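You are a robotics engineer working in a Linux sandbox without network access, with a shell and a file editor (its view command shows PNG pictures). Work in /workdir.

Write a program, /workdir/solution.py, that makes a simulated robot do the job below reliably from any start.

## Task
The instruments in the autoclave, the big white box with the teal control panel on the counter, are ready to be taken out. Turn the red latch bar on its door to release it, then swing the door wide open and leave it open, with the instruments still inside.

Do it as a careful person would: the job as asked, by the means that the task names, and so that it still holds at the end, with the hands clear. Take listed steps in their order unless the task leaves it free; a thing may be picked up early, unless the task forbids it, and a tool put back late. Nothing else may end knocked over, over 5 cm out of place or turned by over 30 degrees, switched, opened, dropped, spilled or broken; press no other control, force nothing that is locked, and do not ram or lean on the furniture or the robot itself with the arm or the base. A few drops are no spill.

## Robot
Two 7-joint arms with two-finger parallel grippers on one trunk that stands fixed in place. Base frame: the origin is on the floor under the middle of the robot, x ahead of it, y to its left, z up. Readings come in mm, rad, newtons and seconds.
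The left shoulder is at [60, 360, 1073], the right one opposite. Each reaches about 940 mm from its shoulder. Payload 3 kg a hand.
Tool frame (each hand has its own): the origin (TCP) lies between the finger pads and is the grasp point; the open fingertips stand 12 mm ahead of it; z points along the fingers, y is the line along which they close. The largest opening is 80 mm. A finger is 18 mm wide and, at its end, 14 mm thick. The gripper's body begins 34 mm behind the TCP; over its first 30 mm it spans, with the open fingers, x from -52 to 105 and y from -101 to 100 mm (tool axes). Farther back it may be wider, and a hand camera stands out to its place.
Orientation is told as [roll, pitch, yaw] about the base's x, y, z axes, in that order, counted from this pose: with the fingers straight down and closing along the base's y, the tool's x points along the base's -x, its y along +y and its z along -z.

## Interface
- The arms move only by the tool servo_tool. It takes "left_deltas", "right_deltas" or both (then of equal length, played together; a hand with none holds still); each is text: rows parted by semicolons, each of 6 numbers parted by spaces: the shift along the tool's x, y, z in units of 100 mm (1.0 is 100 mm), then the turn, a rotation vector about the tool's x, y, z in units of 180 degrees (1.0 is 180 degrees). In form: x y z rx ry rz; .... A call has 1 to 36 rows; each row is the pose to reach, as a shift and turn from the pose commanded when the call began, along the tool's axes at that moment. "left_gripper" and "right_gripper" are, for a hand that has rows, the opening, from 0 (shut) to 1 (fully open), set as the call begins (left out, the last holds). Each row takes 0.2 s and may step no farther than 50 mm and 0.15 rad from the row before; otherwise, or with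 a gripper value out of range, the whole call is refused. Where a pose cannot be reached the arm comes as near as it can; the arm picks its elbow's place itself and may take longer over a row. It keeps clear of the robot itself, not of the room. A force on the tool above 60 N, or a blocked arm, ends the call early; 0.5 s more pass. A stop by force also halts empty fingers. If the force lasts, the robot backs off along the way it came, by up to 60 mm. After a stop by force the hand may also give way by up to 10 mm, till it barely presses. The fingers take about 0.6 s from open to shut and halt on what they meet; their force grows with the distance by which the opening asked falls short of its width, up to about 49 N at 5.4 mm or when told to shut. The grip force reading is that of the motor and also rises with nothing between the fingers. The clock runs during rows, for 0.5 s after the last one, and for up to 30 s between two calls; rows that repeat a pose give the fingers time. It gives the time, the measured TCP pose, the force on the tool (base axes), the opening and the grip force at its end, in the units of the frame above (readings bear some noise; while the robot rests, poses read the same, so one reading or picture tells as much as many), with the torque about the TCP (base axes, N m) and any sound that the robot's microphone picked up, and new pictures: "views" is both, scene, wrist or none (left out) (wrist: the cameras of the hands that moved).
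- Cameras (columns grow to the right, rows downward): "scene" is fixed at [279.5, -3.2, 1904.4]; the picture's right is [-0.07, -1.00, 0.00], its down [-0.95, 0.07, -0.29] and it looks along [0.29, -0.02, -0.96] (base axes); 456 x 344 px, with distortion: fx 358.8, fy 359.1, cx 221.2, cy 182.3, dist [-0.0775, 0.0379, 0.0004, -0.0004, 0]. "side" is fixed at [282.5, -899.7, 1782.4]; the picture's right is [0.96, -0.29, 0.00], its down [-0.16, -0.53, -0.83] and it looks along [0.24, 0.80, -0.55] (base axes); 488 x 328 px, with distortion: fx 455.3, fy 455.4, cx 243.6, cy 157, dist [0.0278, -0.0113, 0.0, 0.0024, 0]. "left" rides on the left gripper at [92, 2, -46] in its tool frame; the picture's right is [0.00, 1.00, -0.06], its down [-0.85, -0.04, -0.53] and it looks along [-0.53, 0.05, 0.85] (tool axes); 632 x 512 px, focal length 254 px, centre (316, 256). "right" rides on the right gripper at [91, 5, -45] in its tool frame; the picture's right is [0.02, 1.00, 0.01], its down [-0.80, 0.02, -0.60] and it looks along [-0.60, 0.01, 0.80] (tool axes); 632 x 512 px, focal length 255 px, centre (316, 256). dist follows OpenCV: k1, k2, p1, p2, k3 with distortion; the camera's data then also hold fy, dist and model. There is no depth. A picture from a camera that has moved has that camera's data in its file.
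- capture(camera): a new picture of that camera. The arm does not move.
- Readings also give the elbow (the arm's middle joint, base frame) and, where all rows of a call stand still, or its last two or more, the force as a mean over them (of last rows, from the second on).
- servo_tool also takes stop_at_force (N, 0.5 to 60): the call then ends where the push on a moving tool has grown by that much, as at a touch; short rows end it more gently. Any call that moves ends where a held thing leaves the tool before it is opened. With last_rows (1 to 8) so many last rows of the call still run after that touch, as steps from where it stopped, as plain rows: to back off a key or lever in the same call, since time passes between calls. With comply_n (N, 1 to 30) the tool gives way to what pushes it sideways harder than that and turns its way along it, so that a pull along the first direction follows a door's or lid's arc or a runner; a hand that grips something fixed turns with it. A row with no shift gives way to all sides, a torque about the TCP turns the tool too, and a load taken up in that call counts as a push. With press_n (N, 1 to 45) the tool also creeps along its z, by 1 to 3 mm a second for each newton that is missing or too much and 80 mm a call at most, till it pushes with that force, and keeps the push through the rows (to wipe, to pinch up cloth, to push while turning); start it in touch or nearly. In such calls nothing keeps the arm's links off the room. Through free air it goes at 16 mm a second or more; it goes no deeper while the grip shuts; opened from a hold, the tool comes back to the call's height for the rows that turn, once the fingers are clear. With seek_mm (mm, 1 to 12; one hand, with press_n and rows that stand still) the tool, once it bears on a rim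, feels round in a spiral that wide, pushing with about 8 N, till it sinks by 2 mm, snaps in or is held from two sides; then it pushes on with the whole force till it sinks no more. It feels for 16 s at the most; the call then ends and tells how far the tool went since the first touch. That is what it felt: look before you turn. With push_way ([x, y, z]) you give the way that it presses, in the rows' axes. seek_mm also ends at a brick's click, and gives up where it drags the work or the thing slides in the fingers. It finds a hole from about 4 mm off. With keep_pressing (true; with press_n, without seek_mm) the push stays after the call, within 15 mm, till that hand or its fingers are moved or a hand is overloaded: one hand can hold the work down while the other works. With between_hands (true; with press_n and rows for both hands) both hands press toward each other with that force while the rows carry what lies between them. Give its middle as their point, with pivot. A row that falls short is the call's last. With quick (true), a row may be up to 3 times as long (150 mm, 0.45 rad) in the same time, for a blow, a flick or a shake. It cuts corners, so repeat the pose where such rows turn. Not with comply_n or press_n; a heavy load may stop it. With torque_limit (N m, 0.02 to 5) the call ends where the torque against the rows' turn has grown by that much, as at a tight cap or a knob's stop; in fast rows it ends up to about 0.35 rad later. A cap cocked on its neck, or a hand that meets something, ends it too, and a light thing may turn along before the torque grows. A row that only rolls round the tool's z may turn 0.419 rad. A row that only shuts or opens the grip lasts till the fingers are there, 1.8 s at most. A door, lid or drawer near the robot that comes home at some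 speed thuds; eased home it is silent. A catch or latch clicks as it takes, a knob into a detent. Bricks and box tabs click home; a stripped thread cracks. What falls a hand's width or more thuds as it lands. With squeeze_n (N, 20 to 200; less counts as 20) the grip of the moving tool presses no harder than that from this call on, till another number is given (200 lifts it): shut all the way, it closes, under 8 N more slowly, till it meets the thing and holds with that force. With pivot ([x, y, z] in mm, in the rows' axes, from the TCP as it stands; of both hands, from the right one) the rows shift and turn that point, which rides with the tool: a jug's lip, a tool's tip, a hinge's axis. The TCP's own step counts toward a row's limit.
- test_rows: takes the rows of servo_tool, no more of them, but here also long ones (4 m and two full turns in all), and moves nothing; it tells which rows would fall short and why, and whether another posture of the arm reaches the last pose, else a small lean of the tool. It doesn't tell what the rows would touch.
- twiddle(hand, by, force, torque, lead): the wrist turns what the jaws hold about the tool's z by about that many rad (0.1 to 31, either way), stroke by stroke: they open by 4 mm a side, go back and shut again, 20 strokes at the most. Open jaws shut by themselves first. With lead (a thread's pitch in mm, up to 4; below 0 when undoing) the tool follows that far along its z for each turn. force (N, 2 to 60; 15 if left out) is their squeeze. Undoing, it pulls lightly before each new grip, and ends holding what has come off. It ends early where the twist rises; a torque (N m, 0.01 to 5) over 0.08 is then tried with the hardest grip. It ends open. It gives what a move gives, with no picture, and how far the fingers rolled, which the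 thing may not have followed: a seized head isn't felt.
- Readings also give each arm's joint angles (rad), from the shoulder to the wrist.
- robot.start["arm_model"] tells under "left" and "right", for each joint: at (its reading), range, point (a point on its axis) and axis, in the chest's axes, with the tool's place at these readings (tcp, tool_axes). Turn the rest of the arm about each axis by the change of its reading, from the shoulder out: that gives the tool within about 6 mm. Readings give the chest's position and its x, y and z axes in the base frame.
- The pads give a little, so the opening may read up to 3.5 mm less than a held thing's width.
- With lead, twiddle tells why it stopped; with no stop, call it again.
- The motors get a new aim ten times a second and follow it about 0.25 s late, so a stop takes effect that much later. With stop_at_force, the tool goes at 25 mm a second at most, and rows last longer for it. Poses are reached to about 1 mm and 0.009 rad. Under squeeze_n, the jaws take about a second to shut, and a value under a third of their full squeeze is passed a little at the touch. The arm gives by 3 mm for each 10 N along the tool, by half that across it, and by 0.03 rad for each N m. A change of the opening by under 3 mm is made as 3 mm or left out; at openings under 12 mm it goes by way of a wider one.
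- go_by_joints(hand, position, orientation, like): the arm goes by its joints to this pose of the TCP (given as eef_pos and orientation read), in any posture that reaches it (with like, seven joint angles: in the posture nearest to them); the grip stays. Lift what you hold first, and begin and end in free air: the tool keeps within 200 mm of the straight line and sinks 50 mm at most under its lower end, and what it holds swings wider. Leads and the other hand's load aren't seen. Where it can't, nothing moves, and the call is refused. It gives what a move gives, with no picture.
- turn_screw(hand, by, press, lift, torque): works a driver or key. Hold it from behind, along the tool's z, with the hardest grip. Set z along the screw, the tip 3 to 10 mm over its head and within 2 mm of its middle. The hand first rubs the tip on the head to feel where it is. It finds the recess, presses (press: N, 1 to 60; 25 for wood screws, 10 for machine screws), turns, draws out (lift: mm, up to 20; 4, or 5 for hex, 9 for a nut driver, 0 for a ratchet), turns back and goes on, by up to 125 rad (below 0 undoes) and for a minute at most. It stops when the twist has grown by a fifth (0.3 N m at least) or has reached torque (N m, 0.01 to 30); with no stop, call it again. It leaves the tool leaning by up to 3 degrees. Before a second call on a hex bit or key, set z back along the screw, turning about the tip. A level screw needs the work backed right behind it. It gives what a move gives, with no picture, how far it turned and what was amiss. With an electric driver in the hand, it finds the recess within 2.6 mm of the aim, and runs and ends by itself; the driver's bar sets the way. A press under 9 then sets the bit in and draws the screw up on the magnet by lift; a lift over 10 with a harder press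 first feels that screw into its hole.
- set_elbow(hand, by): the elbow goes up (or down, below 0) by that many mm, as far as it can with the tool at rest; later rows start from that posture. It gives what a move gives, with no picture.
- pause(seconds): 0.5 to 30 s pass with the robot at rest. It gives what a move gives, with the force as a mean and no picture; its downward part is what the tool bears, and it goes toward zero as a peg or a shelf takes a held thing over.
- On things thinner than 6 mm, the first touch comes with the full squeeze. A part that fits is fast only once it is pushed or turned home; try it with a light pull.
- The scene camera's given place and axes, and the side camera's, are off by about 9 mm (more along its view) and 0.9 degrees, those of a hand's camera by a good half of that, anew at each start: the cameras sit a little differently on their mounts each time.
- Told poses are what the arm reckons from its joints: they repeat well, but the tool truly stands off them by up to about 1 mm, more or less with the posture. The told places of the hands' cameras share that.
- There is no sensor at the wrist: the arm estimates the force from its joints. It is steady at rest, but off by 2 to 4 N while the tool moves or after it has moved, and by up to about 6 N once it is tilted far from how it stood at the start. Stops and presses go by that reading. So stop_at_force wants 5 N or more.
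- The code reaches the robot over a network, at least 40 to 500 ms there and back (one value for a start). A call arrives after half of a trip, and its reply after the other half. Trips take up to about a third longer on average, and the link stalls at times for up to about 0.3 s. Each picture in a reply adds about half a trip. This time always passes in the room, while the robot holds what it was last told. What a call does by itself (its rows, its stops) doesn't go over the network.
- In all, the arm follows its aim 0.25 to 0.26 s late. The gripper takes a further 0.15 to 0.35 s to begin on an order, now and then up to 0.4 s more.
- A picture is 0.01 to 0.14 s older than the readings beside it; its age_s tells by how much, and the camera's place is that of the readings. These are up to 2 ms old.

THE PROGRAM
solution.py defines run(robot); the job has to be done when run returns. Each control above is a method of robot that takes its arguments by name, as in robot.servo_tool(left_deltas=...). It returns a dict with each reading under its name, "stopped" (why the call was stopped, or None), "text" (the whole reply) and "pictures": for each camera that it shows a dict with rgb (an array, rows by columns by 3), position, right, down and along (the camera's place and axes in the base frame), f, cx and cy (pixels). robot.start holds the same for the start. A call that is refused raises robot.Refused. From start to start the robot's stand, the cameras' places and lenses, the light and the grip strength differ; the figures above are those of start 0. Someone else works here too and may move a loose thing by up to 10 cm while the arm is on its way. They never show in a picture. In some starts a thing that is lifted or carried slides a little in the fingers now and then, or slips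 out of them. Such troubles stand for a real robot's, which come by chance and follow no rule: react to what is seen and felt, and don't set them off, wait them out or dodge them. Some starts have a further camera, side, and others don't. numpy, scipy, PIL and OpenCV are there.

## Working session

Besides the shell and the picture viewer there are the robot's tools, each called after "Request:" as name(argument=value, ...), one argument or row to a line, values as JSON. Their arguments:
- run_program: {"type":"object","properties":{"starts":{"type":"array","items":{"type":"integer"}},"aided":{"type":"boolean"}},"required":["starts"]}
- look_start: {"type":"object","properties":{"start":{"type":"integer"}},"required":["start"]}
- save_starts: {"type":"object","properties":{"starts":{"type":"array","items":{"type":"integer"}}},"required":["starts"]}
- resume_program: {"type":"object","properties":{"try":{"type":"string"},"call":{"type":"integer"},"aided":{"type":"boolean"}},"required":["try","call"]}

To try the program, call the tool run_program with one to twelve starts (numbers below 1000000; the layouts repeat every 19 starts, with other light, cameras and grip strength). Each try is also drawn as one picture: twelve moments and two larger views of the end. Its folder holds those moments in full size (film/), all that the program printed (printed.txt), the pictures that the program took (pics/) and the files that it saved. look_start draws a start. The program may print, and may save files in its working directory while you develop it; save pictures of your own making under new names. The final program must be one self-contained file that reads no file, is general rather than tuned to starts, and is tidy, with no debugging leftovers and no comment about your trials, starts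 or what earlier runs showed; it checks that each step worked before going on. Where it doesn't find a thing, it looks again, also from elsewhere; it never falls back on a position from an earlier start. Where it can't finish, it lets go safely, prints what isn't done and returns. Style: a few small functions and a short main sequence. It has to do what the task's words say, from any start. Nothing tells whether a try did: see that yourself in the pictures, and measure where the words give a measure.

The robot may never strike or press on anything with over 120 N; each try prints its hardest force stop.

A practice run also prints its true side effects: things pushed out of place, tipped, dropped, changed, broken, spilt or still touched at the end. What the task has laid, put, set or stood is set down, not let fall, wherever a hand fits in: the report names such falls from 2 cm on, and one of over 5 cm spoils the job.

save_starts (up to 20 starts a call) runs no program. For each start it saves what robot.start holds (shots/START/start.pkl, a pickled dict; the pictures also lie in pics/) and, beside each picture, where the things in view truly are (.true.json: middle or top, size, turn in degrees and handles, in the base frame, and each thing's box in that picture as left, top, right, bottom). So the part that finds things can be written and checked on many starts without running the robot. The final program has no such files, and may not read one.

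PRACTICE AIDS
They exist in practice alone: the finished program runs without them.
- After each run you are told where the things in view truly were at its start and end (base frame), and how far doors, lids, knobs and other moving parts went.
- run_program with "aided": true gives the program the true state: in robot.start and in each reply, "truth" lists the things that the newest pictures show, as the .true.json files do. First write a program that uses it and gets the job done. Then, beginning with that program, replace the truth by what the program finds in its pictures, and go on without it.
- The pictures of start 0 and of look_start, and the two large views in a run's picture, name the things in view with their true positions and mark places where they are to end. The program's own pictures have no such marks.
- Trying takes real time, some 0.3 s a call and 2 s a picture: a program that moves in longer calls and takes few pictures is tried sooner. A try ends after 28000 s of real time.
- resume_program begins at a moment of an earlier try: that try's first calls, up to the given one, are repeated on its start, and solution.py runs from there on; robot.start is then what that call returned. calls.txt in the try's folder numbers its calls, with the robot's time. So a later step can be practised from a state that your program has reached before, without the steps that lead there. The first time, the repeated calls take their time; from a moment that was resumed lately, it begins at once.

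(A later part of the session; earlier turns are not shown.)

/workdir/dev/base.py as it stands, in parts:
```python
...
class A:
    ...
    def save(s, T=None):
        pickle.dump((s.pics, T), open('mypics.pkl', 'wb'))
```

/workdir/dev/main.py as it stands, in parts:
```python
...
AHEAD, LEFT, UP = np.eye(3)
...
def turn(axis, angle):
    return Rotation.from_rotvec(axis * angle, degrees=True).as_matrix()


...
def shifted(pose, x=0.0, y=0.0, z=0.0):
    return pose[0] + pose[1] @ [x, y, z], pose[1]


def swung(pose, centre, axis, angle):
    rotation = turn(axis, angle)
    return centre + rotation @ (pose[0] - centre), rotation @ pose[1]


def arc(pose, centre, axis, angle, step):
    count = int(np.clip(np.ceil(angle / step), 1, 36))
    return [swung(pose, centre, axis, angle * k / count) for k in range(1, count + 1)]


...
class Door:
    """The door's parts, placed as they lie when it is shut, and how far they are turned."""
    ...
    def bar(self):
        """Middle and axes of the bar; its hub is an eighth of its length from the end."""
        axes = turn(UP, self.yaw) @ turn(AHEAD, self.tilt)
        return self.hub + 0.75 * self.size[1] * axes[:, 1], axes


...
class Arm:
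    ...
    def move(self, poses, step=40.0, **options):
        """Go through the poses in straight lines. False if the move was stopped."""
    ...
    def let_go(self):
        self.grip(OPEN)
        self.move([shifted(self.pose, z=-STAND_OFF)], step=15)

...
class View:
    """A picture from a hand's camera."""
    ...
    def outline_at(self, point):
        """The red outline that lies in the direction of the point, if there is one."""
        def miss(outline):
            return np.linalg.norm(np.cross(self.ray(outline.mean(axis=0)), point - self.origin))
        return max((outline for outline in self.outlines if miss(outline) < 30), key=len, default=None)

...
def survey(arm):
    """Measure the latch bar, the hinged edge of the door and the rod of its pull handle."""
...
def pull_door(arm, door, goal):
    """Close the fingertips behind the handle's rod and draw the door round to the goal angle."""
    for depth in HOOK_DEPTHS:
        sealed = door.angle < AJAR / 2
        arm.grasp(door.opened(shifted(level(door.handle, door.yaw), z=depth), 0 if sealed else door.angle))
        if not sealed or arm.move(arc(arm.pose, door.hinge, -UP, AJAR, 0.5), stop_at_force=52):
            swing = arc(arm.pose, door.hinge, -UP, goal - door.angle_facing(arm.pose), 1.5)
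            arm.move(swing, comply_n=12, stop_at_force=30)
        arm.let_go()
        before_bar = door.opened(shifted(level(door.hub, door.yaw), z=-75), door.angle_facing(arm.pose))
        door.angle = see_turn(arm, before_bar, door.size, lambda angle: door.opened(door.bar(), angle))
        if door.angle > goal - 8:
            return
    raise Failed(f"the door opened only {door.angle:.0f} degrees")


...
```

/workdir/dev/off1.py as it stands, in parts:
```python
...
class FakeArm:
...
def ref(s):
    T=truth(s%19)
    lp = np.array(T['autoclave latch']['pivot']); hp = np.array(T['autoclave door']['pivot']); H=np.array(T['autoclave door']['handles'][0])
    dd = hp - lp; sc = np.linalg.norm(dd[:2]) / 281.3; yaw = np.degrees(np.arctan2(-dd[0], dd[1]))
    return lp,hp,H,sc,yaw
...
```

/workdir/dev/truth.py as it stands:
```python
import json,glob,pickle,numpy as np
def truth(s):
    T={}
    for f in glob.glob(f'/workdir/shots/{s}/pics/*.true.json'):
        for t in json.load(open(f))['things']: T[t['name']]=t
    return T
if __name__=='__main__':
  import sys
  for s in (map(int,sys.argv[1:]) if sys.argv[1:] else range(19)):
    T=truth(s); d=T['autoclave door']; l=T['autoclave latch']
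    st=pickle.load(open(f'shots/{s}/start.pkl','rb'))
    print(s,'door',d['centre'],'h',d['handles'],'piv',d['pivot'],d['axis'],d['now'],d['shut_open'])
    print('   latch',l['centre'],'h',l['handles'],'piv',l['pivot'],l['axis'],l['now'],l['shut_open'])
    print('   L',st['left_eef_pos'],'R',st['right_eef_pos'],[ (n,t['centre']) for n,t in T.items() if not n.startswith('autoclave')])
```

```bash
cd /workdir/runs; for s in 7; do echo == $s; grep -A200 SURVEY 012_start$s/log.txt | grep -v 'stops so far' | sed -e 's/ q \[[^]]*\]//' | cut -c1-220; done; for s in 0 1 2 3 5 6 9; do echo == $s; grep -E 'stopped|>' 012_start$s/log.txt | sed -e 's/ q \[[^]]*\]//' | cut -c1-200; done; cd ../dev; python3 off1.py 012
```

```text
== 7
SURVEY {'hub': [774.3, -108.2, 1187.3], 'yaw': 2.4, 'tilt': 0.1, 'size': [7.0, 41.8, 7.8, 5.0], 'hinge': [794.4, 171.7, 1116.3], 'handle': [768.5, -116.6, 1076.6], 'angle': 0.0} [ 3.5 -4.2 -9.4 -0.7 -0.2  0.1]
R turn_latch/grasp/travel n1 t 27.3 [701.9, -53.1, 1186.1] yaw 2.3 F [-2, 5, -1] gap 79.9 
R turn_latch/grasp/grip n3 t 28.9 [701.8, -53.0, 1186.1] yaw 2.3 F [-2, 5, -1] gap 48.0 
R turn_latch/grasp n16 t 32.7 [771.8, -49.5, 1187.2] yaw 2.3 F [-3, 3, 0] gap 48.0 
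R turn_latch/grasp/grip n3 t 34.3 [772.1, -50.6, 1187.0] yaw 2.3 F [-3, 4, 0] gap 24.0 
R turn_latch/grasp/grip n3 t 37.0 [772.1, -50.4, 1186.4] yaw 2.3 F [-3, 4, -2] gap 16.8 
R turn_latch/grasp/grip n3 t 38.3 [772.1, -50.4, 1186.5] yaw 2.3 F [-4, 3, -5] gap 16.8 
R turn_latch n19 t 42.6 [773.4, -91.8, 1241.8] yaw 2.3 F [-6, 3, -19] gap 16.8 
R turn_latch n20 t 47.0 [773.5, -98.0, 1245.5] yaw 2.5 F [0, 7, -10] gap 19.2 stopped in row 19 (right hand): the force on the tool changed by as much as was asked
R turn_latch/let_go/grip n3 t 49.6 [773.5, -98.2, 1246.1] yaw 2.4 F [-2, 4, 0] gap 48.5 
R turn_latch/let_go n5 t 52.0 [703.5, -102.0, 1245.1] yaw 3.1 F [-2, 4, 0] gap 48.5 
R see_turn/look/travel n2 t 53.0 [688.7, -112.0, 1186.7] yaw 2.3 F [-2, 4, -1] gap 48.5 
SEEN 80.0
R pull_door/grasp/travel n3 t 55.2 [715.8, -119.0, 1077.3] yaw 2.1 F [-1, 4, -1] gap 48.5 
R pull_door/grasp/grip n3 t 56.4 [715.8, -118.9, 1077.3] yaw 2.2 F [-2, 4, 0] gap 48.5 
R pull_door/grasp n15 t 60.1 [785.9, -115.6, 1076.5] yaw 2.5 F [-3, 6, 0] gap 48.5 
R pull_door/grasp/grip n3 t 61.9 [785.7, -116.6, 1076.4] yaw 2.6 F [-3, 4, 1] gap 24.5 
R pull_door/grasp/grip n3 t 63.9 [785.7, -116.6, 1076.4] yaw 2.6 F [-3, 4, 1] gap 0.0 
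R pull_door/grasp/grip n3 t 65.1 [785.7, -116.6, 1076.4] yaw 2.4 F [-3, 4, 1] gap 0.0 
R pull_door n16 t 67.6 [770.1, -114.3, 1075.7] yaw -1.5 F [-3, 5, -1] gap 0.0 stopped in row 10 (right hand): the force on the tool passed its limit at 60 N (the readings are from after the stop)
R pull_door/let_go/grip n3 t 69.6 [770.4, -115.4, 1075.8] yaw -1.6 F [-3, 5, 0] gap 48.0 
R pull_door/let_go n5 t 71.2 [700.2, -113.3, 1076.0] yaw -1.6 F [-2, 5, 1] gap 48.0 
R see_turn/look/travel n3 t 72.5 [679.9, -104.1, 1187.4] yaw -1.5 F [-2, 4, -1] gap 48.0 
SEEN 2.6
R pull_door/grasp/travel n3 t 74.2 [719.7, -118.5, 1076.5] yaw 2.3 F [-3, 4, 1] gap 48.0 
R pull_door/grasp/grip n3 t 75.4 [719.6, -118.3, 1076.6] yaw 2.3 F [-2, 5, 0] gap 48.0 
R pull_door/grasp n15 t 79.0 [777.5, -115.5, 1077.4] yaw 2.1 F [-9, 5, 2] gap 48.0 stopped in row 15 (right hand): the force on the tool changed by as much as was asked
R pull_door/grasp/grip n3 t 80.6 [777.9, -120.7, 1076.9] yaw 1.7 F [-10, -1, 1] gap 25.0 
R pull_door/grasp/grip n3 t 82.8 [778.3, -118.9, 1076.2] yaw 1.9 F [-8, 1, -2] gap 0.0 
R pull_door/grasp/grip n3 t 84.0 [778.3, -118.9, 1076.2] yaw 1.9 F [-8, 1, -2] gap 0.0 
R pull_door n16 t 87.8 [738.1, -111.9, 1077.1] yaw -5.6 F [-1, 4, -1] gap 0.0 
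R pull_door n35 t 98.9 [534.6, 38.3, 1077.2] yaw -57.2 F [2, 2, -1] gap 0.0 
R pull_door/let_go/grip n3 t 100.9 [534.5, 38.6, 1077.3] yaw -57.1 F [-2, 0, 0] gap 47.8 
R pull_door/let_go n5 t 102.5 [494.4, 97.2, 1077.1] yaw -57.2 F [-2, 0, 0] gap 47.8 
R see_turn/look/travel n3 t 104.5 [503.9, 110.8, 1186.4] yaw -57.2 F [-2, 1, 0] gap 47.8 
SEEN 61.1
R travel n14 t 109.0 [381.3, -330.6, 1182.1] yaw -59.7 F [-3, 2, -1] gap 47.8 
L pull_door/grasp/travel n11 t 111.8 [501.7, 99.6, 1076.6] yaw -58.9 F [1, 2, 1] gap 79.9 
L pull_door/grasp/grip n3 t 113.4 [501.7, 99.3, 1076.7] yaw -59.0 F [1, 2, 0] gap 48.0 
L pull_door/grasp n15 t 117.0 [538.6, 41.2, 1077.5] yaw -58.6 F [1, 2, 0] gap 48.0 
L pull_door/grasp/grip n3 t 118.6 [538.6, 41.2, 1077.4] yaw -58.7 F [1, 2, 0] gap 24.0 
L pull_door/grasp/grip n3 t 120.8 [538.6, 41.2, 1077.4] yaw -58.7 F [1, 2, 0] gap 0.0 
L pull_door/grasp/grip n3 t 122.0 [538.6, 41.2, 1077.4] yaw -58.6 F [1, 2, 0] gap 0.0 
L pull_door n24 t 129.8 [510.2, 215.6, 1077.0] yaw -94.5 F [0, 1, -1] gap 0.0 
L pull_door/let_go/grip n3 t 131.4 [510.1, 215.5, 1077.0] yaw -94.3 F [0, 1, -1] gap 48.2 
L pull_door/let_go n5 t 133.0 [515.5, 286.0, 1076.9] yaw -94.2 F [1, 1, 0] gap 48.2 
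L see_turn/look/travel n3 t 134.5 [524.2, 298.4, 1187.3] yaw -94.4 F [0, 2, -1] gap 48.2 
SEEN 95.7
L travel n6 t 136.6 [429.8, 480.7, 1180.1] yaw -79.9 F [2, 2, -1] gap 48.2 
== 0
R turn_latch n20 t 44.2 [731.5, -126.3, 1255.2] yaw -1.3 F [6, 8, -17] gap 18.5 stopped in row 17 (right hand): the force on the tool changed by as much as was asked
== 1
R turn_latch n20 t 44.0 [794.0, -64.6, 1110.6] yaw 4.4 F [4, 8, -8] gap 17.9 stopped in row 20 (right hand): the force on the tool changed by as much as was asked
    > right hand out of reach, approached as far as the arm can: row 1 (row 1: the arm can't take that pose from this posture; short by 0.0 mm and 0.052 rad)
== 2
R turn_latch n20 t 55.2 [800.2, -65.3, 1246.8] yaw 5.7 F [2, 8, -20] gap 18.5 stopped in row 19 (right hand): the force on the tool changed by as much as was asked
== 3
== 5
R turn_latch n20 t 44.4 [800.2, -20.1, 1161.0] yaw 7.1 F [1, 5, -5] gap 18.4 stopped in row 20 (right hand): the force on the tool changed by as much as was asked
== 6
R turn_latch n20 t 48.5 [742.1, -105.2, 1137.1] yaw -1.8 F [-2, 4, -18] gap 17.9 stopped in row 17 (right hand): the force on the tool changed by as much as was asked
== 9
R turn_latch n20 t 47.6 [772.4, -112.7, 1112.5] yaw -2.2 F [2, 5, -6] gap 16.2 stopped in row 17 (right hand): the force on the tool changed by as much as was asked
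    > right hand out of reach, approached as far as the arm can: row 1 (row 1: the arm can't take that pose from this posture; short by 0.0 mm and 0.052 rad)
012_start0       hub [ 0.6 -0.2  0.0] yaw  1.56 tilt  0.41 hinge [-0.6 -1.9] handle [-0.1 -0.2 16.0] n 7 mount [-0.4  0.7 10.4]
012_start1       hub [-0.7 -0.6  0.6] yaw  0.41 tilt -0.12 hinge [ 1.0 -0.1] handle [-0.7 -1.4 14.2] n 7 mount [  0.6  -1.0 -11.4]
012_start2       hub [-0.5  0.5 -0.3] yaw  1.41 tilt  0.44 hinge [ 0.3  1.1] handle [-0.6  0.6 15.8] n 7 mount [ -0.3   0.4 -13.4]
012_start3       hub [ 0.0 -0.0  0.4] yaw  0.72 tilt  0.07 hinge [-1.4 -0.5] handle [  1.1   0.6  14.4] n 7 mount [ 1.2 -1.1 -2.3]
012_start5       hub [-0.5 -0.5  0.8] yaw  1.26 tilt  0.36 hinge [ 0.5 -0.1] handle [-2.0 -0.9 15.2] n 7 mount [-2.2 -0.3  0.6]
012_start6       hub [ 0.2 -0.2  1.1] yaw  1.20 tilt  0.06 hinge [-1.0 -1.0] handle [-1.4 -0.0 15.3] n 7 mount [ 3.6 -5.6  8.3]
012_start7       hub [-0.3  0.6  1.3] yaw  0.71 tilt  0.15 hinge [-0.6  0.8] handle [-1.5  0.4 16.6] n 7 mount [ 3.5 -4.2 -9.4]
012_start9       hub [-0.6  0.4  1.4] yaw  0.45 tilt  0.25 hinge [ 3.2  2.9] handle [-0.8  1.9 13.8] n 7 mount [ 1.1  0.5  4.1]
```

```bash
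cd /workdir; grep -n -E ' 6[0-9]\.' runs/012_start7/calls.txt; python3 - <<'EOF'
import pickle
P,O=pickle.load(open('/workdir/runs/012_start7/mypics.pkl','rb')); print(O)
EOF
cat dev/main.py dev/debug_tail.py > solution.py; cat >> solution.py <<'EOF'

def _run(robot):
    a = Arm(robot, "right"); a.shut = True
    hinge = np.array([794.4, 171.7, 1116.3])
    p0 = a.pose
    for k in range(1, 25):
        a.move([swung(p0, hinge, -UP, 0.25 * k)])
    for step in (0.5, 0.25, 0.5, 0.25, 1.0, 0.5):
        for k in range(2):
            if a.move([p0], step=2.5, stop_at_force=50): break
        a.move([shifted(p0, z=25)], step=2, stop_at_force=45)
        a.move([p0], step=3)
        a.move(arc(a.pose, hinge, -UP, 8, step), stop_at_force=52)
    a.let_go()
EOF
```

```text
33:33 60.1 s servo_tool
34:34 61.9 s servo_tool
35:35 63.9 s servo_tool
36:36 65.1 s servo_tool
37:37 67.6 s servo_tool
38:38 69.6 s servo_tool
{'door': {'hub': array([ 774.3335593 , -108.17716209, 1187.27569016]), 'yaw': np.float64(2.352012013951522), 'tilt': np.float64(0.14852403218923718), 'size': array([ 7.01718377, 41.76241866,  7.8308146 ,  5.01677662]), 'hinge': array([ 794.36295136,  171.7402459 , 1116.27957845]), 'handle': array([ 768.51822152, -116.63287514, 1076.60528072]), 'angle': 0.0}, 'seen': [80.0, 2.6, 61.1, 95.7]}
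```

Request:
resume_program(
  try="012_start7",
  call=36,
)

```text
start 7: the program ran to its end; ended at 172 s after 50 calls; force stops 0; side effects: none; picture: runs/013_start7/film.png
truly, at the start (base frame, mm): autoclave door middle [815.0, 14.0, 1109.0], turned to 0.0 degrees (shut 0.0, open 100.0); autoclave latch middle [781.0, -89.0, 1186.0], turned to -0.0 degrees (shut 0.0, open 80.0); autoclave switch middle [815.0, -255.0, 952.0], turned to -9.0 degrees (shut -9.0, open 9.0); distilled-water jug middle [767.0, 233.0, 964.0], turned 68.0 degrees; autoclave tank middle [898.0, -242.0, 1044.0], turned -88.0 degrees; autoclave start key middle [811.0, -105.0, 951.0], slid to -0.0 (shut 0.0, open 3.0); curette pouch middle [734.0, -389.0, 905.0], turned 175.0 degrees; autoclave programme dial middle [802.0, -28.0, 948.0], turned to -30.0 degrees (shut -30.0, open 30.0)
truly, at the end (base frame, mm): autoclave door middle [794.0, 13.0, 1109.0], turned to 7.6 degrees (shut 0.0, open 100.0); autoclave latch middle [745.0, -101.0, 1205.0], turned to 79.9 degrees (shut 0.0, open 80.0); autoclave start key middle [811.0, -105.0, 951.0], slid to -0.0 (shut 0.0, open 3.0); autoclave programme dial middle [802.0, -28.0, 948.0], turned to -30.0 degrees (shut -30.0, open 30.0); autoclave switch middle [815.0, -255.0, 952.0], turned to -9.0 degrees (shut -9.0, open 9.0); autoclave tank middle [898.0, -242.0, 1044.0], turned -88.0 degrees; curette pouch middle [734.0, -389.0, 905.0], turned 175.0 degrees; autoclave middle [1008.0, -65.0, 1118.0], turned -88.0 degrees; distilled-water jug middle [767.0, 233.0, 964.0], turned 68.0 degrees; clean instrument tray middle [746.0, 474.0, 912.0], turned 142.0 degrees; steam vent valve middle [1050.0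, -221.0, 1271.0], turned to 0.0 degrees (shut 0.0, open 90.0)
truly, parts that move: autoclave door turns from 0 (shut) to 100 (open) degrees: 0 at the start, 0 to 7.8 on the way, 7.6 at the end; autoclave latch turns from 0 (shut) to 80 (open) degrees: -0 at the start, -0 to 80 on the way, 79.9 at the end; autoclave switch turns from -9 (shut) to 9 (open) degrees: -9 at the start, -9 to -9 on the way, -9 at the end; autoclave start key slides from 0 (shut) to 3 (open) mm: -0 at the start, -0 to -0 on the way, -0 at the end; autoclave programme dial turns from -30 (shut) to 30 (open) degrees: -30 at the start, -30 to -30 on the way, -30 at the end; steam vent valve turns from 0 (shut) to 90 (open) degrees: 0 at the start, 0 to 0 on the way, 0 at the end
seen None pictures 0
```

```bash
cd /workdir/runs; sed -e 's/ q \[[^]]*\]//' 013_start7/log.txt | cut -c1-140
```

```text
R _run n1 t 65.9 [784.3, -115.8, 1076.3] yaw 2.5 F [-2, 4, 0] gap 0.0 
R _run n1 t 66.7 [783.3, -116.2, 1076.6] yaw 1.9 F [-3, 4, 1] gap 0.0 
R _run n1 t 67.5 [782.0, -116.6, 1076.1] yaw 1.9 F [-3, 4, 0] gap 0.0 
R _run n1 t 68.3 [781.8, -115.7, 1076.4] yaw 1.4 F [-1, 4, -1] gap 0.0 
R _run n1 t 69.1 [781.6, -115.7, 1076.4] yaw 1.5 F [5, 6, -2] gap 0.0 
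R _run n1 t 69.9 [781.5, -115.8, 1076.4] yaw 0.9 F [8, 6, -2] gap 0.0 
R _run n1 t 70.7 [781.4, -115.8, 1076.4] yaw 0.9 F [12, 8, -2] gap 0.0 
R _run n1 t 71.5 [781.3, -115.9, 1076.4] yaw 0.3 F [14, 7, -3] gap 0.0 
R _run n1 t 72.3 [781.3, -115.9, 1076.3] yaw 0.3 F [17, 9, -3] gap 0.0 
R _run n1 t 73.1 [781.2, -116.0, 1076.2] yaw -0.4 F [21, 9, -3] gap 0.0 
R _run n1 t 73.9 [781.1, -116.0, 1076.2] yaw -0.4 F [23, 10, -3] gap 0.0 
R _run n1 t 74.7 [781.0, -116.0, 1076.2] yaw -0.4 F [27, 10, -3] gap 0.0 
R _run n1 t 75.5 [779.3, -116.0, 1076.4] yaw -1.1 F [25, 10, -2] gap 0.0 
R _run n1 t 76.3 [767.5, -115.3, 1076.4] yaw -0.9 F [-1, 5, 0] gap 0.0 
R _run n1 t 77.1 [766.2, -115.1, 1076.3] yaw -1.3 F [-1, 5, -1] gap 0.0 
R _run n1 t 77.9 [765.2, -114.5, 1076.2] yaw -1.4 F [-1, 6, 0] gap 0.0 
R _run n1 t 78.7 [763.9, -114.7, 1076.2] yaw -2.0 F [-2, 5, 0] gap 0.0 
R _run n1 t 79.5 [762.3, -114.1, 1077.0] yaw -1.9 F [-2, 4, -1] gap 0.0 
R _run n1 t 80.3 [760.7, -114.5, 1076.9] yaw -2.5 F [-2, 4, 0] gap 0.0 
R _run n1 t 81.1 [759.7, -114.6, 1076.7] yaw -2.5 F [-1, 4, 0] gap 0.0 
R _run n1 t 81.9 [758.5, -113.9, 1076.9] yaw -3.0 F [-1, 4, 0] gap 0.0 
R _run n1 t 82.7 [757.0, -114.2, 1076.6] yaw -2.9 F [-1, 4, 0] gap 0.0 
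R _run n1 t 83.5 [755.6, -113.6, 1076.7] yaw -3.4 F [-1, 3, -1] gap 0.0 
R _run n1 t 84.2 [754.8, -113.9, 1076.5] yaw -3.4 F [-1, 4, -1] gap 0.0 
R _run n13 t 87.5 [779.5, -115.6, 1076.2] yaw 2.2 F [-17, 2, 1] gap 0.0 
R _run n13 t 90.7 [790.8, -115.5, 1076.3] yaw 1.7 F [-54, -9, 5] gap 0.0 
    > heard: click
R _run n9 t 93.0 [784.8, -116.3, 1076.7] yaw 2.4 F [-2, 5, -1] gap 0.0 
R _run n16 t 96.9 [745.1, -112.5, 1076.1] yaw -5.5 F [-1, 5, 0] gap 0.0 
R _run n17 t 100.8 [779.5, -115.9, 1076.3] yaw 2.1 F [-16, 2, 1] gap 0.0 
R _run n13 t 104.0 [791.0, -115.7, 1076.4] yaw 1.8 F [-56, -10, 5] gap 0.0 
    > heard: click
R _run n9 t 106.5 [784.7, -116.5, 1076.0] yaw 2.2 F [-2, 6, 0] gap 0.0 
R _run n32 t 113.5 [744.3, -112.2, 1076.3] yaw -5.5 F [-2, 4, 0] gap 0.0 
R _run n17 t 117.5 [779.0, -115.8, 1076.6] yaw 2.0 F [-16, 2, 1] gap 0.0 
R _run n13 t 120.7 [790.9, -115.4, 1076.7] yaw 1.8 F [-55, -9, 5] gap 0.0 
    > heard: click
R _run n9 t 123.1 [784.9, -116.4, 1076.4] yaw 2.2 F [-2, 4, 0] gap 0.0 
R _run n16 t 126.9 [744.5, -111.9, 1076.5] yaw -5.4 F [0, 4, 0] gap 0.0 
R _run n17 t 130.8 [779.0, -115.7, 1076.3] yaw 2.3 F [-16, 4, 0] gap 0.0 
R _run n13 t 134.0 [791.0, -115.3, 1076.1] yaw 1.8 F [-54, -8, 6] gap 0.0 
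    > heard: click
R _run n9 t 136.4 [784.6, -115.6, 1076.7] yaw 2.4 F [-2, 4, 0] gap 0.0 
R _run n32 t 143.4 [744.9, -112.0, 1076.7] yaw -5.8 F [-1, 4, -1] gap 0.0 
R _run n17 t 147.4 [779.3, -115.3, 1075.9] yaw 2.4 F [-16, 4, -1] gap 0.0 
R _run n13 t 150.6 [790.9, -115.3, 1075.9] yaw 1.9 F [-54, -7, 2] gap 0.0 
    > heard: click
R _run n9 t 153.0 [784.7, -116.4, 1076.4] yaw 2.5 F [-2, 5, -1] gap 0.0 
R _run n8 t 155.2 [744.6, -111.9, 1076.7] yaw -5.8 F [-1, 4, 0] gap 0.0 
R _run n17 t 159.2 [779.5, -116.2, 1076.4] yaw 2.4 F [-17, 1, 2] gap 0.0 
R _run n13 t 162.4 [790.7, -115.8, 1076.3] yaw 1.8 F [-55, -8, 6] gap 0.0 
    > heard: click
R _run n9 t 165.0 [784.6, -116.3, 1075.9] yaw 2.6 F [-2, 5, 0] gap 0.0 
R _run n16 t 168.8 [744.1, -111.9, 1076.1] yaw -5.5 F [-2, 3, 1] gap 0.0 
R _run/let_go/grip n3 t 170.6 [744.2, -111.9, 1076.1] yaw -5.4 F [-2, 3, 1] gap 48.2 
R _run/let_go n5 t 172.3 [674.5, -105.5, 1076.7] yaw -5.4 F [-2, 5, 0] gap 48.2 
```

```bash
cd /workdir; sed -i 's/arc(arm.pose, door.hinge, -UP, AJAR, 0.5)/arc(arm.pose, door.hinge, -UP, AJAR, 0.25)/' dev/main.py; cat dev/main.py dev/debug_tail.py > solution.py; cd dev; nproc; cat > off2.py <<'EOF'
import os; os.environ['OMP_NUM_THREADS']='1'; os.environ['OPENBLAS_NUM_THREADS']='1'
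from off1 import *
import cv2
from multiprocessing import Pool
cv2.setNumThreads(1)
K={'dark':dict(gain=0.45),'bright':dict(gain=1.5),'warm':dict(ch=(1.2,1,0.8)),'cold':dict(ch=(0.8,1,1.2)),'pale':dict(gamma=0.65),'deep':dict(gamma=1.5),'blur':dict(blur=1.5),'noise':dict(noise=10),'desat':dict(sat=0.6)}
def spoil(p,rng,gain=1,ch=(1,1,1),gamma=1,blur=0,noise=0,sat=1):
    x=p['rgb']/255.0; x=np.clip(x*gain*np.array(ch),0,1)**gamma
    g=x.mean(2,keepdims=True); x=g+sat*(x-g)
    if blur: x=cv2.GaussianBlur(x,(0,0),blur)
    return dict(p,rgb=np.uint8(np.clip(x*255+rng.normal(0,noise,x.shape),0,255)))
def job(a):
    d,k=a; s=int(d.split('start')[-1]); P,O=pickle.load(open(d+'/mypics.pkl','rb')); rng=np.random.default_rng(s)
    try: door=m.survey(FakeArm([spoil(p,rng,**K[k]) for p in P[:7]]))
    except m.Failed as e: return k,s,None
    lp,hp,H,sc,yaw=ref(s); A=m.turn(m.UP,yaw)
    return k,s,np.r_[(door.hub-lp)@A+[28.6*sc,0,0],door.yaw-yaw,((door.hinge-hp)@A)[:2],((door.handle-H)@A)[:2]]
if __name__=='__main__':
    D=[d for pat in sys.argv[1:] for d in sorted(glob.glob('/workdir/runs/%s_*'%pat))]
    R=Pool(os.cpu_count() if os.cpu_count()<8 else 8).map(job,[(d,k) for k in K for d in D])
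    for k in K:
        E=np.array([e for kk,s,e in R if kk==k and e is not None])
        print('%-7s'%k,'fail',[s for kk,s,e in R if kk==k and e is None],'max',np.abs(E).max(0) if len(E) else None)
EOF
time python3 off2.py 010 012
```

```text
2
dark    fail [27] max [ 1.6  1.3  2.2  2.5  1.7  2.3  4.9  2.8]
bright  fail [] max [ 1.4  1.2  1.4  1.8  3.6  2.8  4.9  2.0]
warm    fail [] max [ 1.6  1.0  1.5  1.4  3.6  3.0  4.3  2.9]
cold    fail [27, 1, 9] max [ 3.2  1.7  1.6  2.2  2.3  2.5  4.1  3.3]
pale    fail [] max [ 1.8  1.3  2.2  2.0  3.9  3.1  6.5  2.8]
deep    fail [] max [ 1.3  1.1  1.9  2.9  4.3  2.9  3.9  2.8]
blur    fail [] max [ 1.5  1.1  1.5  2.3  3.4  2.8  3.0  1.8]
noise   fail [] max [ 0.9  0.9  1.4  1.4  3.8  2.9  3.8  2.4]
desat   fail [27] max [ 2.2  1.3  1.3  1.9  2.9  2.8  4.5  2.9]
real	1m38.842s
user	2m53.626s
sys	0m16.279s
```

Request:
run_program(
  starts=[49,50,51,52,53,54,55,56],
)

```text
start 49: the program ran to its end; ended at 131 s after 55 calls; force stops 0; side effects: none; picture: runs/014_start49/film.png
truly, at the start (base frame, mm): autoclave door middle [814.0, 66.0, 1102.0], turned to 0.0 degrees (shut 0.0, open 100.0); distilled-water jug middle [782.0, 317.0, 954.0], turned 118.0 degrees; autoclave latch middle [786.0, -38.0, 1178.0], turned to -0.0 degrees (shut 0.0, open 80.0); autoclave programme dial middle [804.0, 24.0, 941.0], turned to -30.0 degrees (shut -30.0, open 30.0); clean instrument tray middle [724.0, 543.0, 905.0], turned 152.0 degrees
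truly, at the end (base frame, mm): autoclave door middle [627.0, 212.0, 1102.0], turned to 97.1 degrees (shut 0.0, open 100.0); autoclave latch middle [511.0, 253.0, 1197.0], turned to 80.0 degrees (shut 0.0, open 80.0); clean instrument tray middle [724.0, 543.0, 905.0], turned 152.0 degrees; distilled-water jug middle [782.0, 317.0, 954.0], turned 118.0 degrees
truly, parts that move: autoclave door turns from 0 (shut) to 100 (open) degrees: 0 at the start, 0 to 97.1 on the way, 97.1 at the end; autoclave latch turns from 0 (shut) to 80 (open) degrees: -0 at the start, -0 to 80 on the way, 80 at the end; autoclave programme dial turns from -30 (shut) to 30 (open) degrees: -30 at the start, -30 to -30 on the way, -30 at the end; autoclave start key slides from 0 (shut) to 3 (open) mm: -0 at the start, -0 to -0 on the way, -0 at the end; autoclave switch turns from -9 (shut) to 9 (open) degrees: -9 at the start, -9 to -9 on the way, -9 at the end; steam vent valve turns from 0 (shut) to 90 (open) degrees: 0 at the start, 0 to 0 on the way, 0 at the end
Done: latch turned 80 degrees, door open 95 degrees.
seen [80.2, 59.8, 95.5] pictures 10

start 50: the program ran to its end; ended at 129 s after 55 calls; force stops 0; side effects: none; picture: runs/014_start50/film.png
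truly, at the start (base frame, mm): autoclave door middle [852.0, 10.0, 1133.0], turned to 0.0 degrees (shut 0.0, open 100.0); autoclave latch middle [819.0, -94.0, 1210.0], turned to -0.0 degrees (shut 0.0, open 80.0); autoclave switch middle [854.0, -261.0, 974.0], turned to -9.0 degrees (shut -9.0, open 9.0); autoclave tank middle [937.0, -247.0, 1067.0], turned -88.0 degrees; distilled-water jug middle [837.0, 301.0, 986.0], turned 148.0 degrees; curette pouch middle [768.0, -466.0, 927.0], turned -158.0 degrees
truly, at the end (base frame, mm): autoclave door middle [672.0, 167.0, 1133.0], turned to 97.3 degrees (shut 0.0, open 100.0); autoclave latch middle [557.0, 215.0, 1229.0], turned to 80.0 degrees (shut 0.0, open 80.0); clean instrument tray middle [740.0, 494.0, 933.0], turned 81.0 degrees
truly, parts that move: autoclave door turns from 0 (shut) to 100 (open) degrees: 0 at the start, 0 to 97.3 on the way, 97.3 at the end; autoclave latch turns from 0 (shut) to 80 (open) degrees: -0 at the start, -0 to 80 on the way, 80 at the end; autoclave switch turns from -9 (shut) to 9 (open) degrees: -9 at the start, -9 to -9 on the way, -9 at the end; autoclave start key slides from 0 (shut) to 3 (open) mm: -0 at the start, -0 to -0 on the way, -0 at the end; autoclave programme dial turns from -30 (shut) to 30 (open) degrees: -30 at the start, -30 to -30 on the way, -30 at the end; steam vent valve turns from 0 (shut) to 90 (open) degrees: 0 at the start, 0 to 0 on the way, 0 at the end
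Done: latch turned 80 degrees, door open 97 degrees.
seen [80.0, 60.3, 96.9] pictures 10

start 51: the program ran to its end; ended at 133 s after 55 calls; force stops 0; side effects: none; picture: runs/014_start51/film.png
truly, at the start (base frame, mm): autoclave door middle [793.0, 12.0, 1129.0], turned to 0.0 degrees (shut 0.0, open 100.0); distilled-water jug middle [739.0, 290.0, 981.0], turned 124.0 degrees; autoclave latch middle [764.0, -93.0, 1206.0], turned to -0.0 degrees (shut 0.0, open 80.0); autoclave switch middle [806.0, -259.0, 970.0], turned to -9.0 degrees (shut -9.0, open 9.0); autoclave programme dial middle [782.0, -30.0, 966.0], turned to -30.0 degrees (shut -30.0, open 30.0); autoclave tank middle [889.0, -241.0, 1063.0], turned -86.0 degrees; autoclave start key middle [795.0, -108.0, 969.0], slid to -0.0 (shut 0.0, open 3.0); curette pouch middle [771.0, -455.0, 922.0], turned 176.0 degrees
truly, at the end (base frame, mm): autoclave door middle [605.0, 159.0, 1129.0], turned to 96.2 degrees (shut 0.0, open 100.0); autoclave latch middle [487.0, 200.0, 1225.0], turned to 80.0 degrees (shut 0.0, open 80.0); clean instrument tray middle [705.0, 522.0, 929.0], turned 80.0 degrees; distilled-water jug middle [739.0, 290.0, 981.0], turned 124.0 degrees
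truly, parts that move: autoclave door turns from 0 (shut) to 100 (open) degrees: 0 at the start, 0 to 96.2 on the way, 96.2 at the end; autoclave latch turns from 0 (shut) to 80 (open) degrees: -0 at the start, -0 to 80 on the way, 80 at the end; autoclave switch turns from -9 (shut) to 9 (open) degrees: -9 at the start, -9 to -9 on the way, -9 at the end; autoclave programme dial turns from -30 (shut) to 30 (open) degrees: -30 at the start, -30 to -30 on the way, -30 at the end; autoclave start key slides from 0 (shut) to 3 (open) mm: -0 at the start, -0 to -0 on the way, -0 at the end; steam vent valve turns from 0 (shut) to 90 (open) degrees: 0 at the start, 0 to 0 on the way, 0 at the end
Done: latch turned 80 degrees, door open 97 degrees.
seen [79.9, 59.9, 97.2] pictures 10

start 52: the program ran to its end; ended at 143 s after 55 calls; force stops 0; side effects: none; picture: runs/014_start52/film.png
truly, at the start (base frame, mm): autoclave door middle [851.0, -11.0, 993.0], turned to 0.0 degrees (shut 0.0, open 100.0); autoclave latch middle [817.0, -101.0, 1062.0], turned to -0.0 degrees (shut 0.0, open 80.0); distilled-water jug middle [813.0, 183.0, 864.0], turned 163.0 degrees
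truly, at the end (base frame, mm): autoclave door middle [696.0, 134.0, 993.0], turned to 96.8 degrees (shut 0.0, open 100.0); autoclave latch middle [596.0, 180.0, 1079.0], turned to 80.0 degrees (shut 0.0, open 80.0)
truly, parts that move: autoclave door turns from 0 (shut) to 100 (open) degrees: 0 at the start, 0 to 96.8 on the way, 96.8 at the end; autoclave latch turns from 0 (shut) to 80 (open) degrees: -0 at the start, -0 to 80 on the way, 80 at the end; autoclave programme dial turns from -30 (shut) to 30 (open) degrees: -30 at the start, -30 to -30 on the way, -30 at the end; autoclave start key slides from 0 (shut) to 3 (open) mm: -0 at the start, -0 to -0 on the way, -0 at the end; autoclave switch turns from -9 (shut) to 9 (open) degrees: -9 at the start, -9 to -9 on the way, -9 at the end; steam vent valve turns from 0 (shut) to 90 (open) degrees: 0 at the start, 0 to 0 on the way, 0 at the end; distiller switch turns from -9 (shut) to 9 (open) degrees: -9 at the start, -9 to -9 on the way, -9 at the end; distiller start key slides from 0 (shut) to 3 (open) mm: -0 at the start, -0 to -0 on the way, -0 at the end
Done: latch turned 80 degrees, door open 93 degrees.
seen [79.9, 59.0, 93.2] pictures 10

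start 53: the program ran to its end; ended at 126 s after 55 calls; force stops 0; side effects: none; picture: runs/014_start53/film.png
truly, at the start (base frame, mm): autoclave door middle [830.0, 49.0, 994.0], turned to 0.0 degrees (shut 0.0, open 100.0); autoclave latch middle [803.0, -45.0, 1063.0], turned to -0.0 degrees (shut 0.0, open 80.0); autoclave tank middle [912.0, -178.0, 935.0], turned -86.0 degrees; autoclave switch middle [837.0, -193.0, 853.0], turned to -9.0 degrees (shut -9.0, open 9.0); autoclave start key middle [830.0, -58.0, 852.0], slid to -0.0 (shut 0.0, open 3.0); curette pouch middle [759.0, -335.0, 810.0], turned 175.0 degrees; autoclave programme dial middle [820.0, 11.0, 849.0], turned to -30.0 degrees (shut -30.0, open 30.0); distilled-water jug middle [817.0, 298.0, 861.0], turned 119.0 degrees
truly, at the end (base frame, mm): autoclave door middle [665.0, 182.0, 994.0], turned to 96.4 degrees (shut 0.0, open 100.0); autoclave latch middle [562.0, 221.0, 1080.0], turned to 80.0 degrees (shut 0.0, open 80.0)
truly, parts that move: autoclave door turns from 0 (shut) to 100 (open) degrees: 0 at the start, 0 to 96.4 on the way, 96.4 at the end; autoclave latch turns from 0 (shut) to 80 (open) degrees: -0 at the start, -0 to 80 on the way, 80 at the end; autoclave switch turns from -9 (shut) to 9 (open) degrees: -9 at the start, -9 to -9 on the way, -9 at the end; autoclave start key slides from 0 (shut) to 3 (open) mm: -0 at the start, -0 to -0 on the way, -0 at the end; autoclave programme dial turns from -30 (shut) to 30 (open) degrees: -30 at the start, -30 to -30 on the way, -30 at the end; steam vent valve turns from 0 (shut) to 90 (open) degrees: 0 at the start, 0 to 0 on the way, 0 at the end; distiller switch turns from -9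 (shut) to 9 (open) degrees: -9 at the start, -9 to -9 on the way, -9 at the end
Done: latch turned 80 degrees, door open 97 degrees.
seen [79.9, 59.8, 96.6] pictures 10

start 54: the program ran to its end; ended at 121 s after 55 calls; force stops 0; side effects: none; picture: runs/014_start54/film.png
truly, at the start (base frame, mm): autoclave door middle [789.0, 50.0, 1019.0], turned to 0.0 degrees (shut 0.0, open 100.0); autoclave latch middle [763.0, -46.0, 1089.0], turned to -0.0 degrees (shut 0.0, open 80.0); autoclave tank middle [878.0, -180.0, 959.0], turned -85.0 degrees; distilled-water jug middle [823.0, 273.0, 888.0], turned 140.0 degrees; steam vent valve middle [1016.0, -154.0, 1167.0], turned to 0.0 degrees (shut 0.0, open 90.0); autoclave switch middle [802.0, -196.0, 875.0], turned to -9.0 degrees (shut -9.0, open 9.0); autoclave programme dial middle [779.0, 11.0, 872.0], turned to -30.0 degrees (shut -30.0, open 30.0); autoclave start key middle [791.0, -59.0, 874.0], slid to -0.0 (shut 0.0, open 3.0); curette pouch middle [756.0, -344.0, 832.0], turned -162.0 degrees
truly, at the end (base frame, mm): autoclave door middle [618.0, 181.0, 1019.0], turned to 95.6 degrees (shut 0.0, open 100.0); autoclave latch middle [510.0, 216.0, 1107.0], turned to 80.0 degrees (shut 0.0, open 80.0); clean instrument tray middle [674.0, 591.0, 837.0], turned 124.0 degrees
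truly, parts that move: autoclave door turns from 0 (shut) to 100 (open) degrees: 0 at the start, 0 to 95.6 on the way, 95.6 at the end; autoclave latch turns from 0 (shut) to 80 (open) degrees: -0 at the start, -0 to 80 on the way, 80 at the end; steam vent valve turns from 0 (shut) to 90 (open) degrees: 0 at the start, 0 to 0 on the way, 0 at the end; autoclave switch turns from -9 (shut) to 9 (open) degrees: -9 at the start, -9 to -9 on the way, -9 at the end; autoclave programme dial turns from -30 (shut) to 30 (open) degrees: -30 at the start, -30 to -30 on the way, -30 at the end; autoclave start key slides from 0 (shut) to 3 (open) mm: -0 at the start, -0 to -0 on the way, -0 at the end; distiller switch turns from -9 (shut) to 9 (open) degrees: -9 at the start, -9 to -9 on the way, -9 at the end
Done: latch turned 80 degrees, door open 96 degrees.
seen [79.9, 59.9, 95.6] pictures 10

start 55: the program ran to its end; ended at 123 s after 55 calls; force stops 0; side effects: none; picture: runs/014_start55/film.png
truly, at the start (base frame, mm): autoclave door middle [834.0, 55.0, 1091.0], turned to 0.0 degrees (shut 0.0, open 100.0); distilled-water jug middle [768.0, 296.0, 946.0], turned 67.0 degrees; autoclave latch middle [805.0, -48.0, 1167.0], turned to -0.0 degrees (shut 0.0, open 80.0); clean instrument tray middle [749.0, 528.0, 896.0], turned 134.0 degrees; autoclave programme dial middle [823.0, 13.0, 932.0], turned to -30.0 degrees (shut -30.0, open 30.0)
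truly, at the end (base frame, mm): autoclave door middle [652.0, 197.0, 1091.0], turned to 95.1 degrees (shut 0.0, open 100.0); autoclave latch middle [537.0, 235.0, 1186.0], turned to 80.0 degrees (shut 0.0, open 80.0); clean instrument tray middle [749.0, 528.0, 896.0], turned 134.0 degrees
truly, parts that move: autoclave door turns from 0 (shut) to 100 (open) degrees: 0 at the start, 0 to 95.1 on the way, 95.1 at the end; autoclave latch turns from 0 (shut) to 80 (open) degrees: -0 at the start, -0 to 80 on the way, 80 at the end; autoclave programme dial turns from -30 (shut) to 30 (open) degrees: -30 at the start, -30 to -30 on the way, -30 at the end; autoclave start key slides from 0 (shut) to 3 (open) mm: -0 at the start, -0 to -0 on the way, -0 at the end; autoclave switch turns from -9 (shut) to 9 (open) degrees: -9 at the start, -9 to -9 on the way, -9 at the end; steam vent valve turns from 0 (shut) to 90 (open) degrees: 0 at the start, 0 to 0 on the way, 0 at the end
Done: latch turned 80 degrees, door open 98 degrees.
seen [79.5, 59.6, 97.7] pictures 10

start 56: the program ran to its end; ended at 125 s after 55 calls; force stops 0; side effects: none; picture: runs/014_start56/film.png
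truly, at the start (base frame, mm): autoclave door middle [787.0, 32.0, 1139.0], turned to 0.0 degrees (shut 0.0, open 100.0); autoclave latch middle [760.0, -75.0, 1218.0], turned to -0.0 degrees (shut 0.0, open 80.0); autoclave tank middle [890.0, -223.0, 1073.0], turned -84.0 degrees; autoclave switch middle [805.0, -242.0, 979.0], turned to -9.0 degrees (shut -9.0, open 9.0); autoclave start key middle [791.0, -89.0, 978.0], slid to -0.0 (shut 0.0, open 3.0); distilled-water jug middle [743.0, 311.0, 991.0], turned 74.0 degrees; autoclave programme dial middle [777.0, -11.0, 975.0], turned to -30.0 degrees (shut -30.0, open 30.0); curette pouch middle [768.0, -430.0, 931.0], turned 155.0 degrees; steam vent valve middle [1043.0, -192.0, 1304.0], turned to 0.0 degrees (shut 0.0, open 90.0)
truly, at the end (base frame, mm): autoclave door middle [594.0, 178.0, 1139.0], turned to 96.8 degrees (shut 0.0, open 100.0); autoclave latch middle [475.0, 219.0, 1237.0], turned to 80.0 degrees (shut 0.0, open 80.0); clean instrument tray middle [706.0, 581.0, 937.0], turned 87.0 degrees; distilled-water jug middle [743.0, 311.0, 991.0], turned 74.0 degrees
truly, parts that move: autoclave door turns from 0 (shut) to 100 (open) degrees: 0 at the start, 0 to 96.8 on the way, 96.8 at the end; autoclave latch turns from 0 (shut) to 80 (open) degrees: -0 at the start, -0 to 80 on the way, 80 at the end; autoclave switch turns from -9 (shut) to 9 (open) degrees: -9 at the start, -9 to -9 on the way, -9 at the end; autoclave start key slides from 0 (shut) to 3 (open) mm: -0 at the start, -0 to -0 on the way, -0 at the end; autoclave programme dial turns from -30 (shut) to 30 (open) degrees: -30 at the start, -30 to -30 on the way, -30 at the end; steam vent valve turns from 0 (shut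) to 90 (open) degrees: 0 at the start, 0 to 0 on the way, 0 at the end
Done: latch turned 80 degrees, door open 94 degrees.
seen [79.9, 59.4, 94.0] pictures 10
```

```bash
cd /workdir/dev; cat > off3.py <<'EOF'
from off1 import *
import cv2
from PIL import Image
tiles=[]
for d in sorted(glob.glob('/workdir/runs/009_*')+glob.glob('/workdir/runs/01[024]_*')):
    s=int(d.split('start')[-1]); P,O=pickle.load(open(d+'/mypics.pkl','rb')); D=m.Door(**O['door'])
    out=[]
    for p in P[:7]:
        v=m.View(p); o=v.outline_at(D.bar()[0])
        if o is None: out.append('--'); continue
        mask=np.zeros(p['rgb'].shape[:2],np.uint8); cv2.fillPoly(mask,[np.int32(o.round())],1); mask=cv2.erode(mask,np.ones((3,3)))
        c=p['rgb'][mask>0].astype(float); red=c[:,0]-c[:,1:].max(1)
        out.append('%3.0f/%.2f'%(np.median(red),np.median(red/c[:,0])))
    print(d.split('/')[-1],out,np.median(c,0))
    if s in (27,1,9) and '009' not in d and len(tiles)<3: tiles.append(np.hstack([P[0]['rgb'],P[2]['rgb'],P[4]['rgb']]))
Image.fromarray(np.vstack(tiles)).resize((1264,1024)).save('/workdir/dev/t.png')
EOF
python3 off3.py
```

```text
009_start19 [' 96/0.69', ' 98/0.69', '102/0.69', ' 93/0.69', ' 93/0.70', '--', ' 84/0.68'] [ 124.0   38.0   36.0]
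009_start20 ['123/0.63', '111/0.63', '109/0.64', '106/0.64', '105/0.66', '--', ' 96/0.63'] [ 155.0   56.0   47.0]
009_start21 ['119/0.64', '117/0.63', '118/0.63', '123/0.63', '116/0.64', '124/0.63', '109/0.63'] [ 173.0   58.0   62.0]
009_start22 [' 91/0.63', ' 92/0.63', ' 92/0.63', ' 90/0.62', ' 86/0.64', '--', ' 80/0.62'] [ 130.0   46.0   48.0]
009_start23 [' 98/0.64', '102/0.63', ' 96/0.66', ' 93/0.64', '104/0.65', '--', ' 80/0.65'] [ 126.0   43.0   44.0]
009_start25 ['107/0.64', '102/0.61', '108/0.65', '110/0.64', '114/0.66', '107/0.66', ' 99/0.66'] [ 149.0   49.0   37.0]
009_start27 [' 61/0.53', ' 64/0.52', ' 59/0.54', ' 59/0.53', ' 56/0.55', ' 68/0.55', ' 55/0.51'] [ 107.0   44.0   51.0]
009_start30 [' 72/0.65', ' 74/0.65', ' 81/0.64', ' 85/0.64', ' 76/0.66', '--', ' 70/0.65'] [ 108.0   31.0   37.0]
010_start10 ['104/0.62', ' 95/0.61', ' 99/0.61', '100/0.61', ' 99/0.62', '--', ' 87/0.61'] [ 146.0   49.0   56.0]
010_start23 [' 99/0.64', '101/0.63', ' 96/0.66', ' 93/0.65', '103/0.65', '--', ' 80/0.65'] [ 125.0   43.0   44.0]
010_start27 [' 65/0.53', ' 65/0.52', ' 58/0.53', ' 59/0.54', ' 56/0.55', ' 61/0.55', ' 55/0.51'] [ 107.0   44.0   51.0]
010_start9 [' 90/0.62', ' 92/0.62', ' 90/0.63', ' 89/0.63', ' 94/0.64', ' 96/0.64', ' 78/0.63'] [ 125.0   33.0   45.0]
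012_start0 [' 87/0.60', ' 87/0.60', ' 88/0.59', ' 90/0.59', ' 86/0.60', '--', ' 93/0.59'] [ 156.0   62.0   58.0]
012_start1 [' 96/0.59', '102/0.58', '106/0.60', '108/0.61', '102/0.62', ' 96/0.62', ' 99/0.60'] [ 165.0   65.0   60.0]
012_start2 [' 95/0.68', ' 94/0.69', '100/0.68', ' 98/0.68', ' 94/0.70', ' 97/0.70', ' 79/0.67'] [ 120.0   39.0   36.0]
012_start3 ['147/0.64', '129/0.63', '132/0.66', '125/0.66', '128/0.67', '133/0.67', '114/0.66'] [ 174.0   58.0   45.0]
012_start5 ['100/0.65', '102/0.64', '103/0.65', ' 95/0.65', '100/0.67', '--', ' 83/0.65'] [ 129.0   44.0   44.0]
012_start6 ['124/0.68', '107/0.67', '103/0.68', '112/0.68', '112/0.69', '--', ' 99/0.68'] [ 148.0   40.0   46.0]
012_start7 ['118/0.69', '117/0.69', '124/0.68', '117/0.68', '116/0.70', '121/0.69', '109/0.68'] [ 159.0   49.0   37.0]
012_start9 [' 91/0.63', ' 93/0.62', ' 90/0.63', ' 90/0.63', ' 94/0.64', ' 96/0.64', ' 78/0.63'] [ 125.0   33.0   45.0]
014_start49 [' 77/0.64', ' 77/0.65', ' 76/0.64', ' 76/0.64', ' 77/0.65', '--', ' 68/0.64'] [ 106.0   30.0   37.0]
014_start50 [' 93/0.69', ' 99/0.69', '108/0.68', '103/0.69', '109/0.69', '107/0.69', ' 94/0.68'] [ 137.0   43.0   37.0]
014_start51 [' 89/0.67', ' 94/0.66', ' 99/0.65', ' 96/0.66', ' 92/0.67', '--', ' 80/0.65'] [ 123.0   43.0   40.0]
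014_start52 ['117/0.62', '109/0.62', '112/0.64', '112/0.64', '112/0.64', '--', '103/0.62'] [ 168.0   63.0   56.0]
014_start53 ['127/0.71', '137/0.70', '122/0.71', '127/0.71', '121/0.72', '--', '109/0.71'] [ 155.0   44.0   41.0]
014_start54 ['127/0.72', '127/0.71', '120/0.70', '121/0.71', '124/0.72', '112/0.73', '107/0.70'] [ 152.0   45.0   44.0]
014_start55 [' 93/0.63', ' 86/0.63', ' 90/0.63', ' 96/0.62', ' 90/0.64', '--', ' 82/0.61'] [ 134.0   51.0   47.0]
014_start56 [' 81/0.66', ' 83/0.65', ' 86/0.64', ' 81/0.64', ' 84/0.65', '--', ' 76/0.60'] [ 129.0   45.0   51.0]
```

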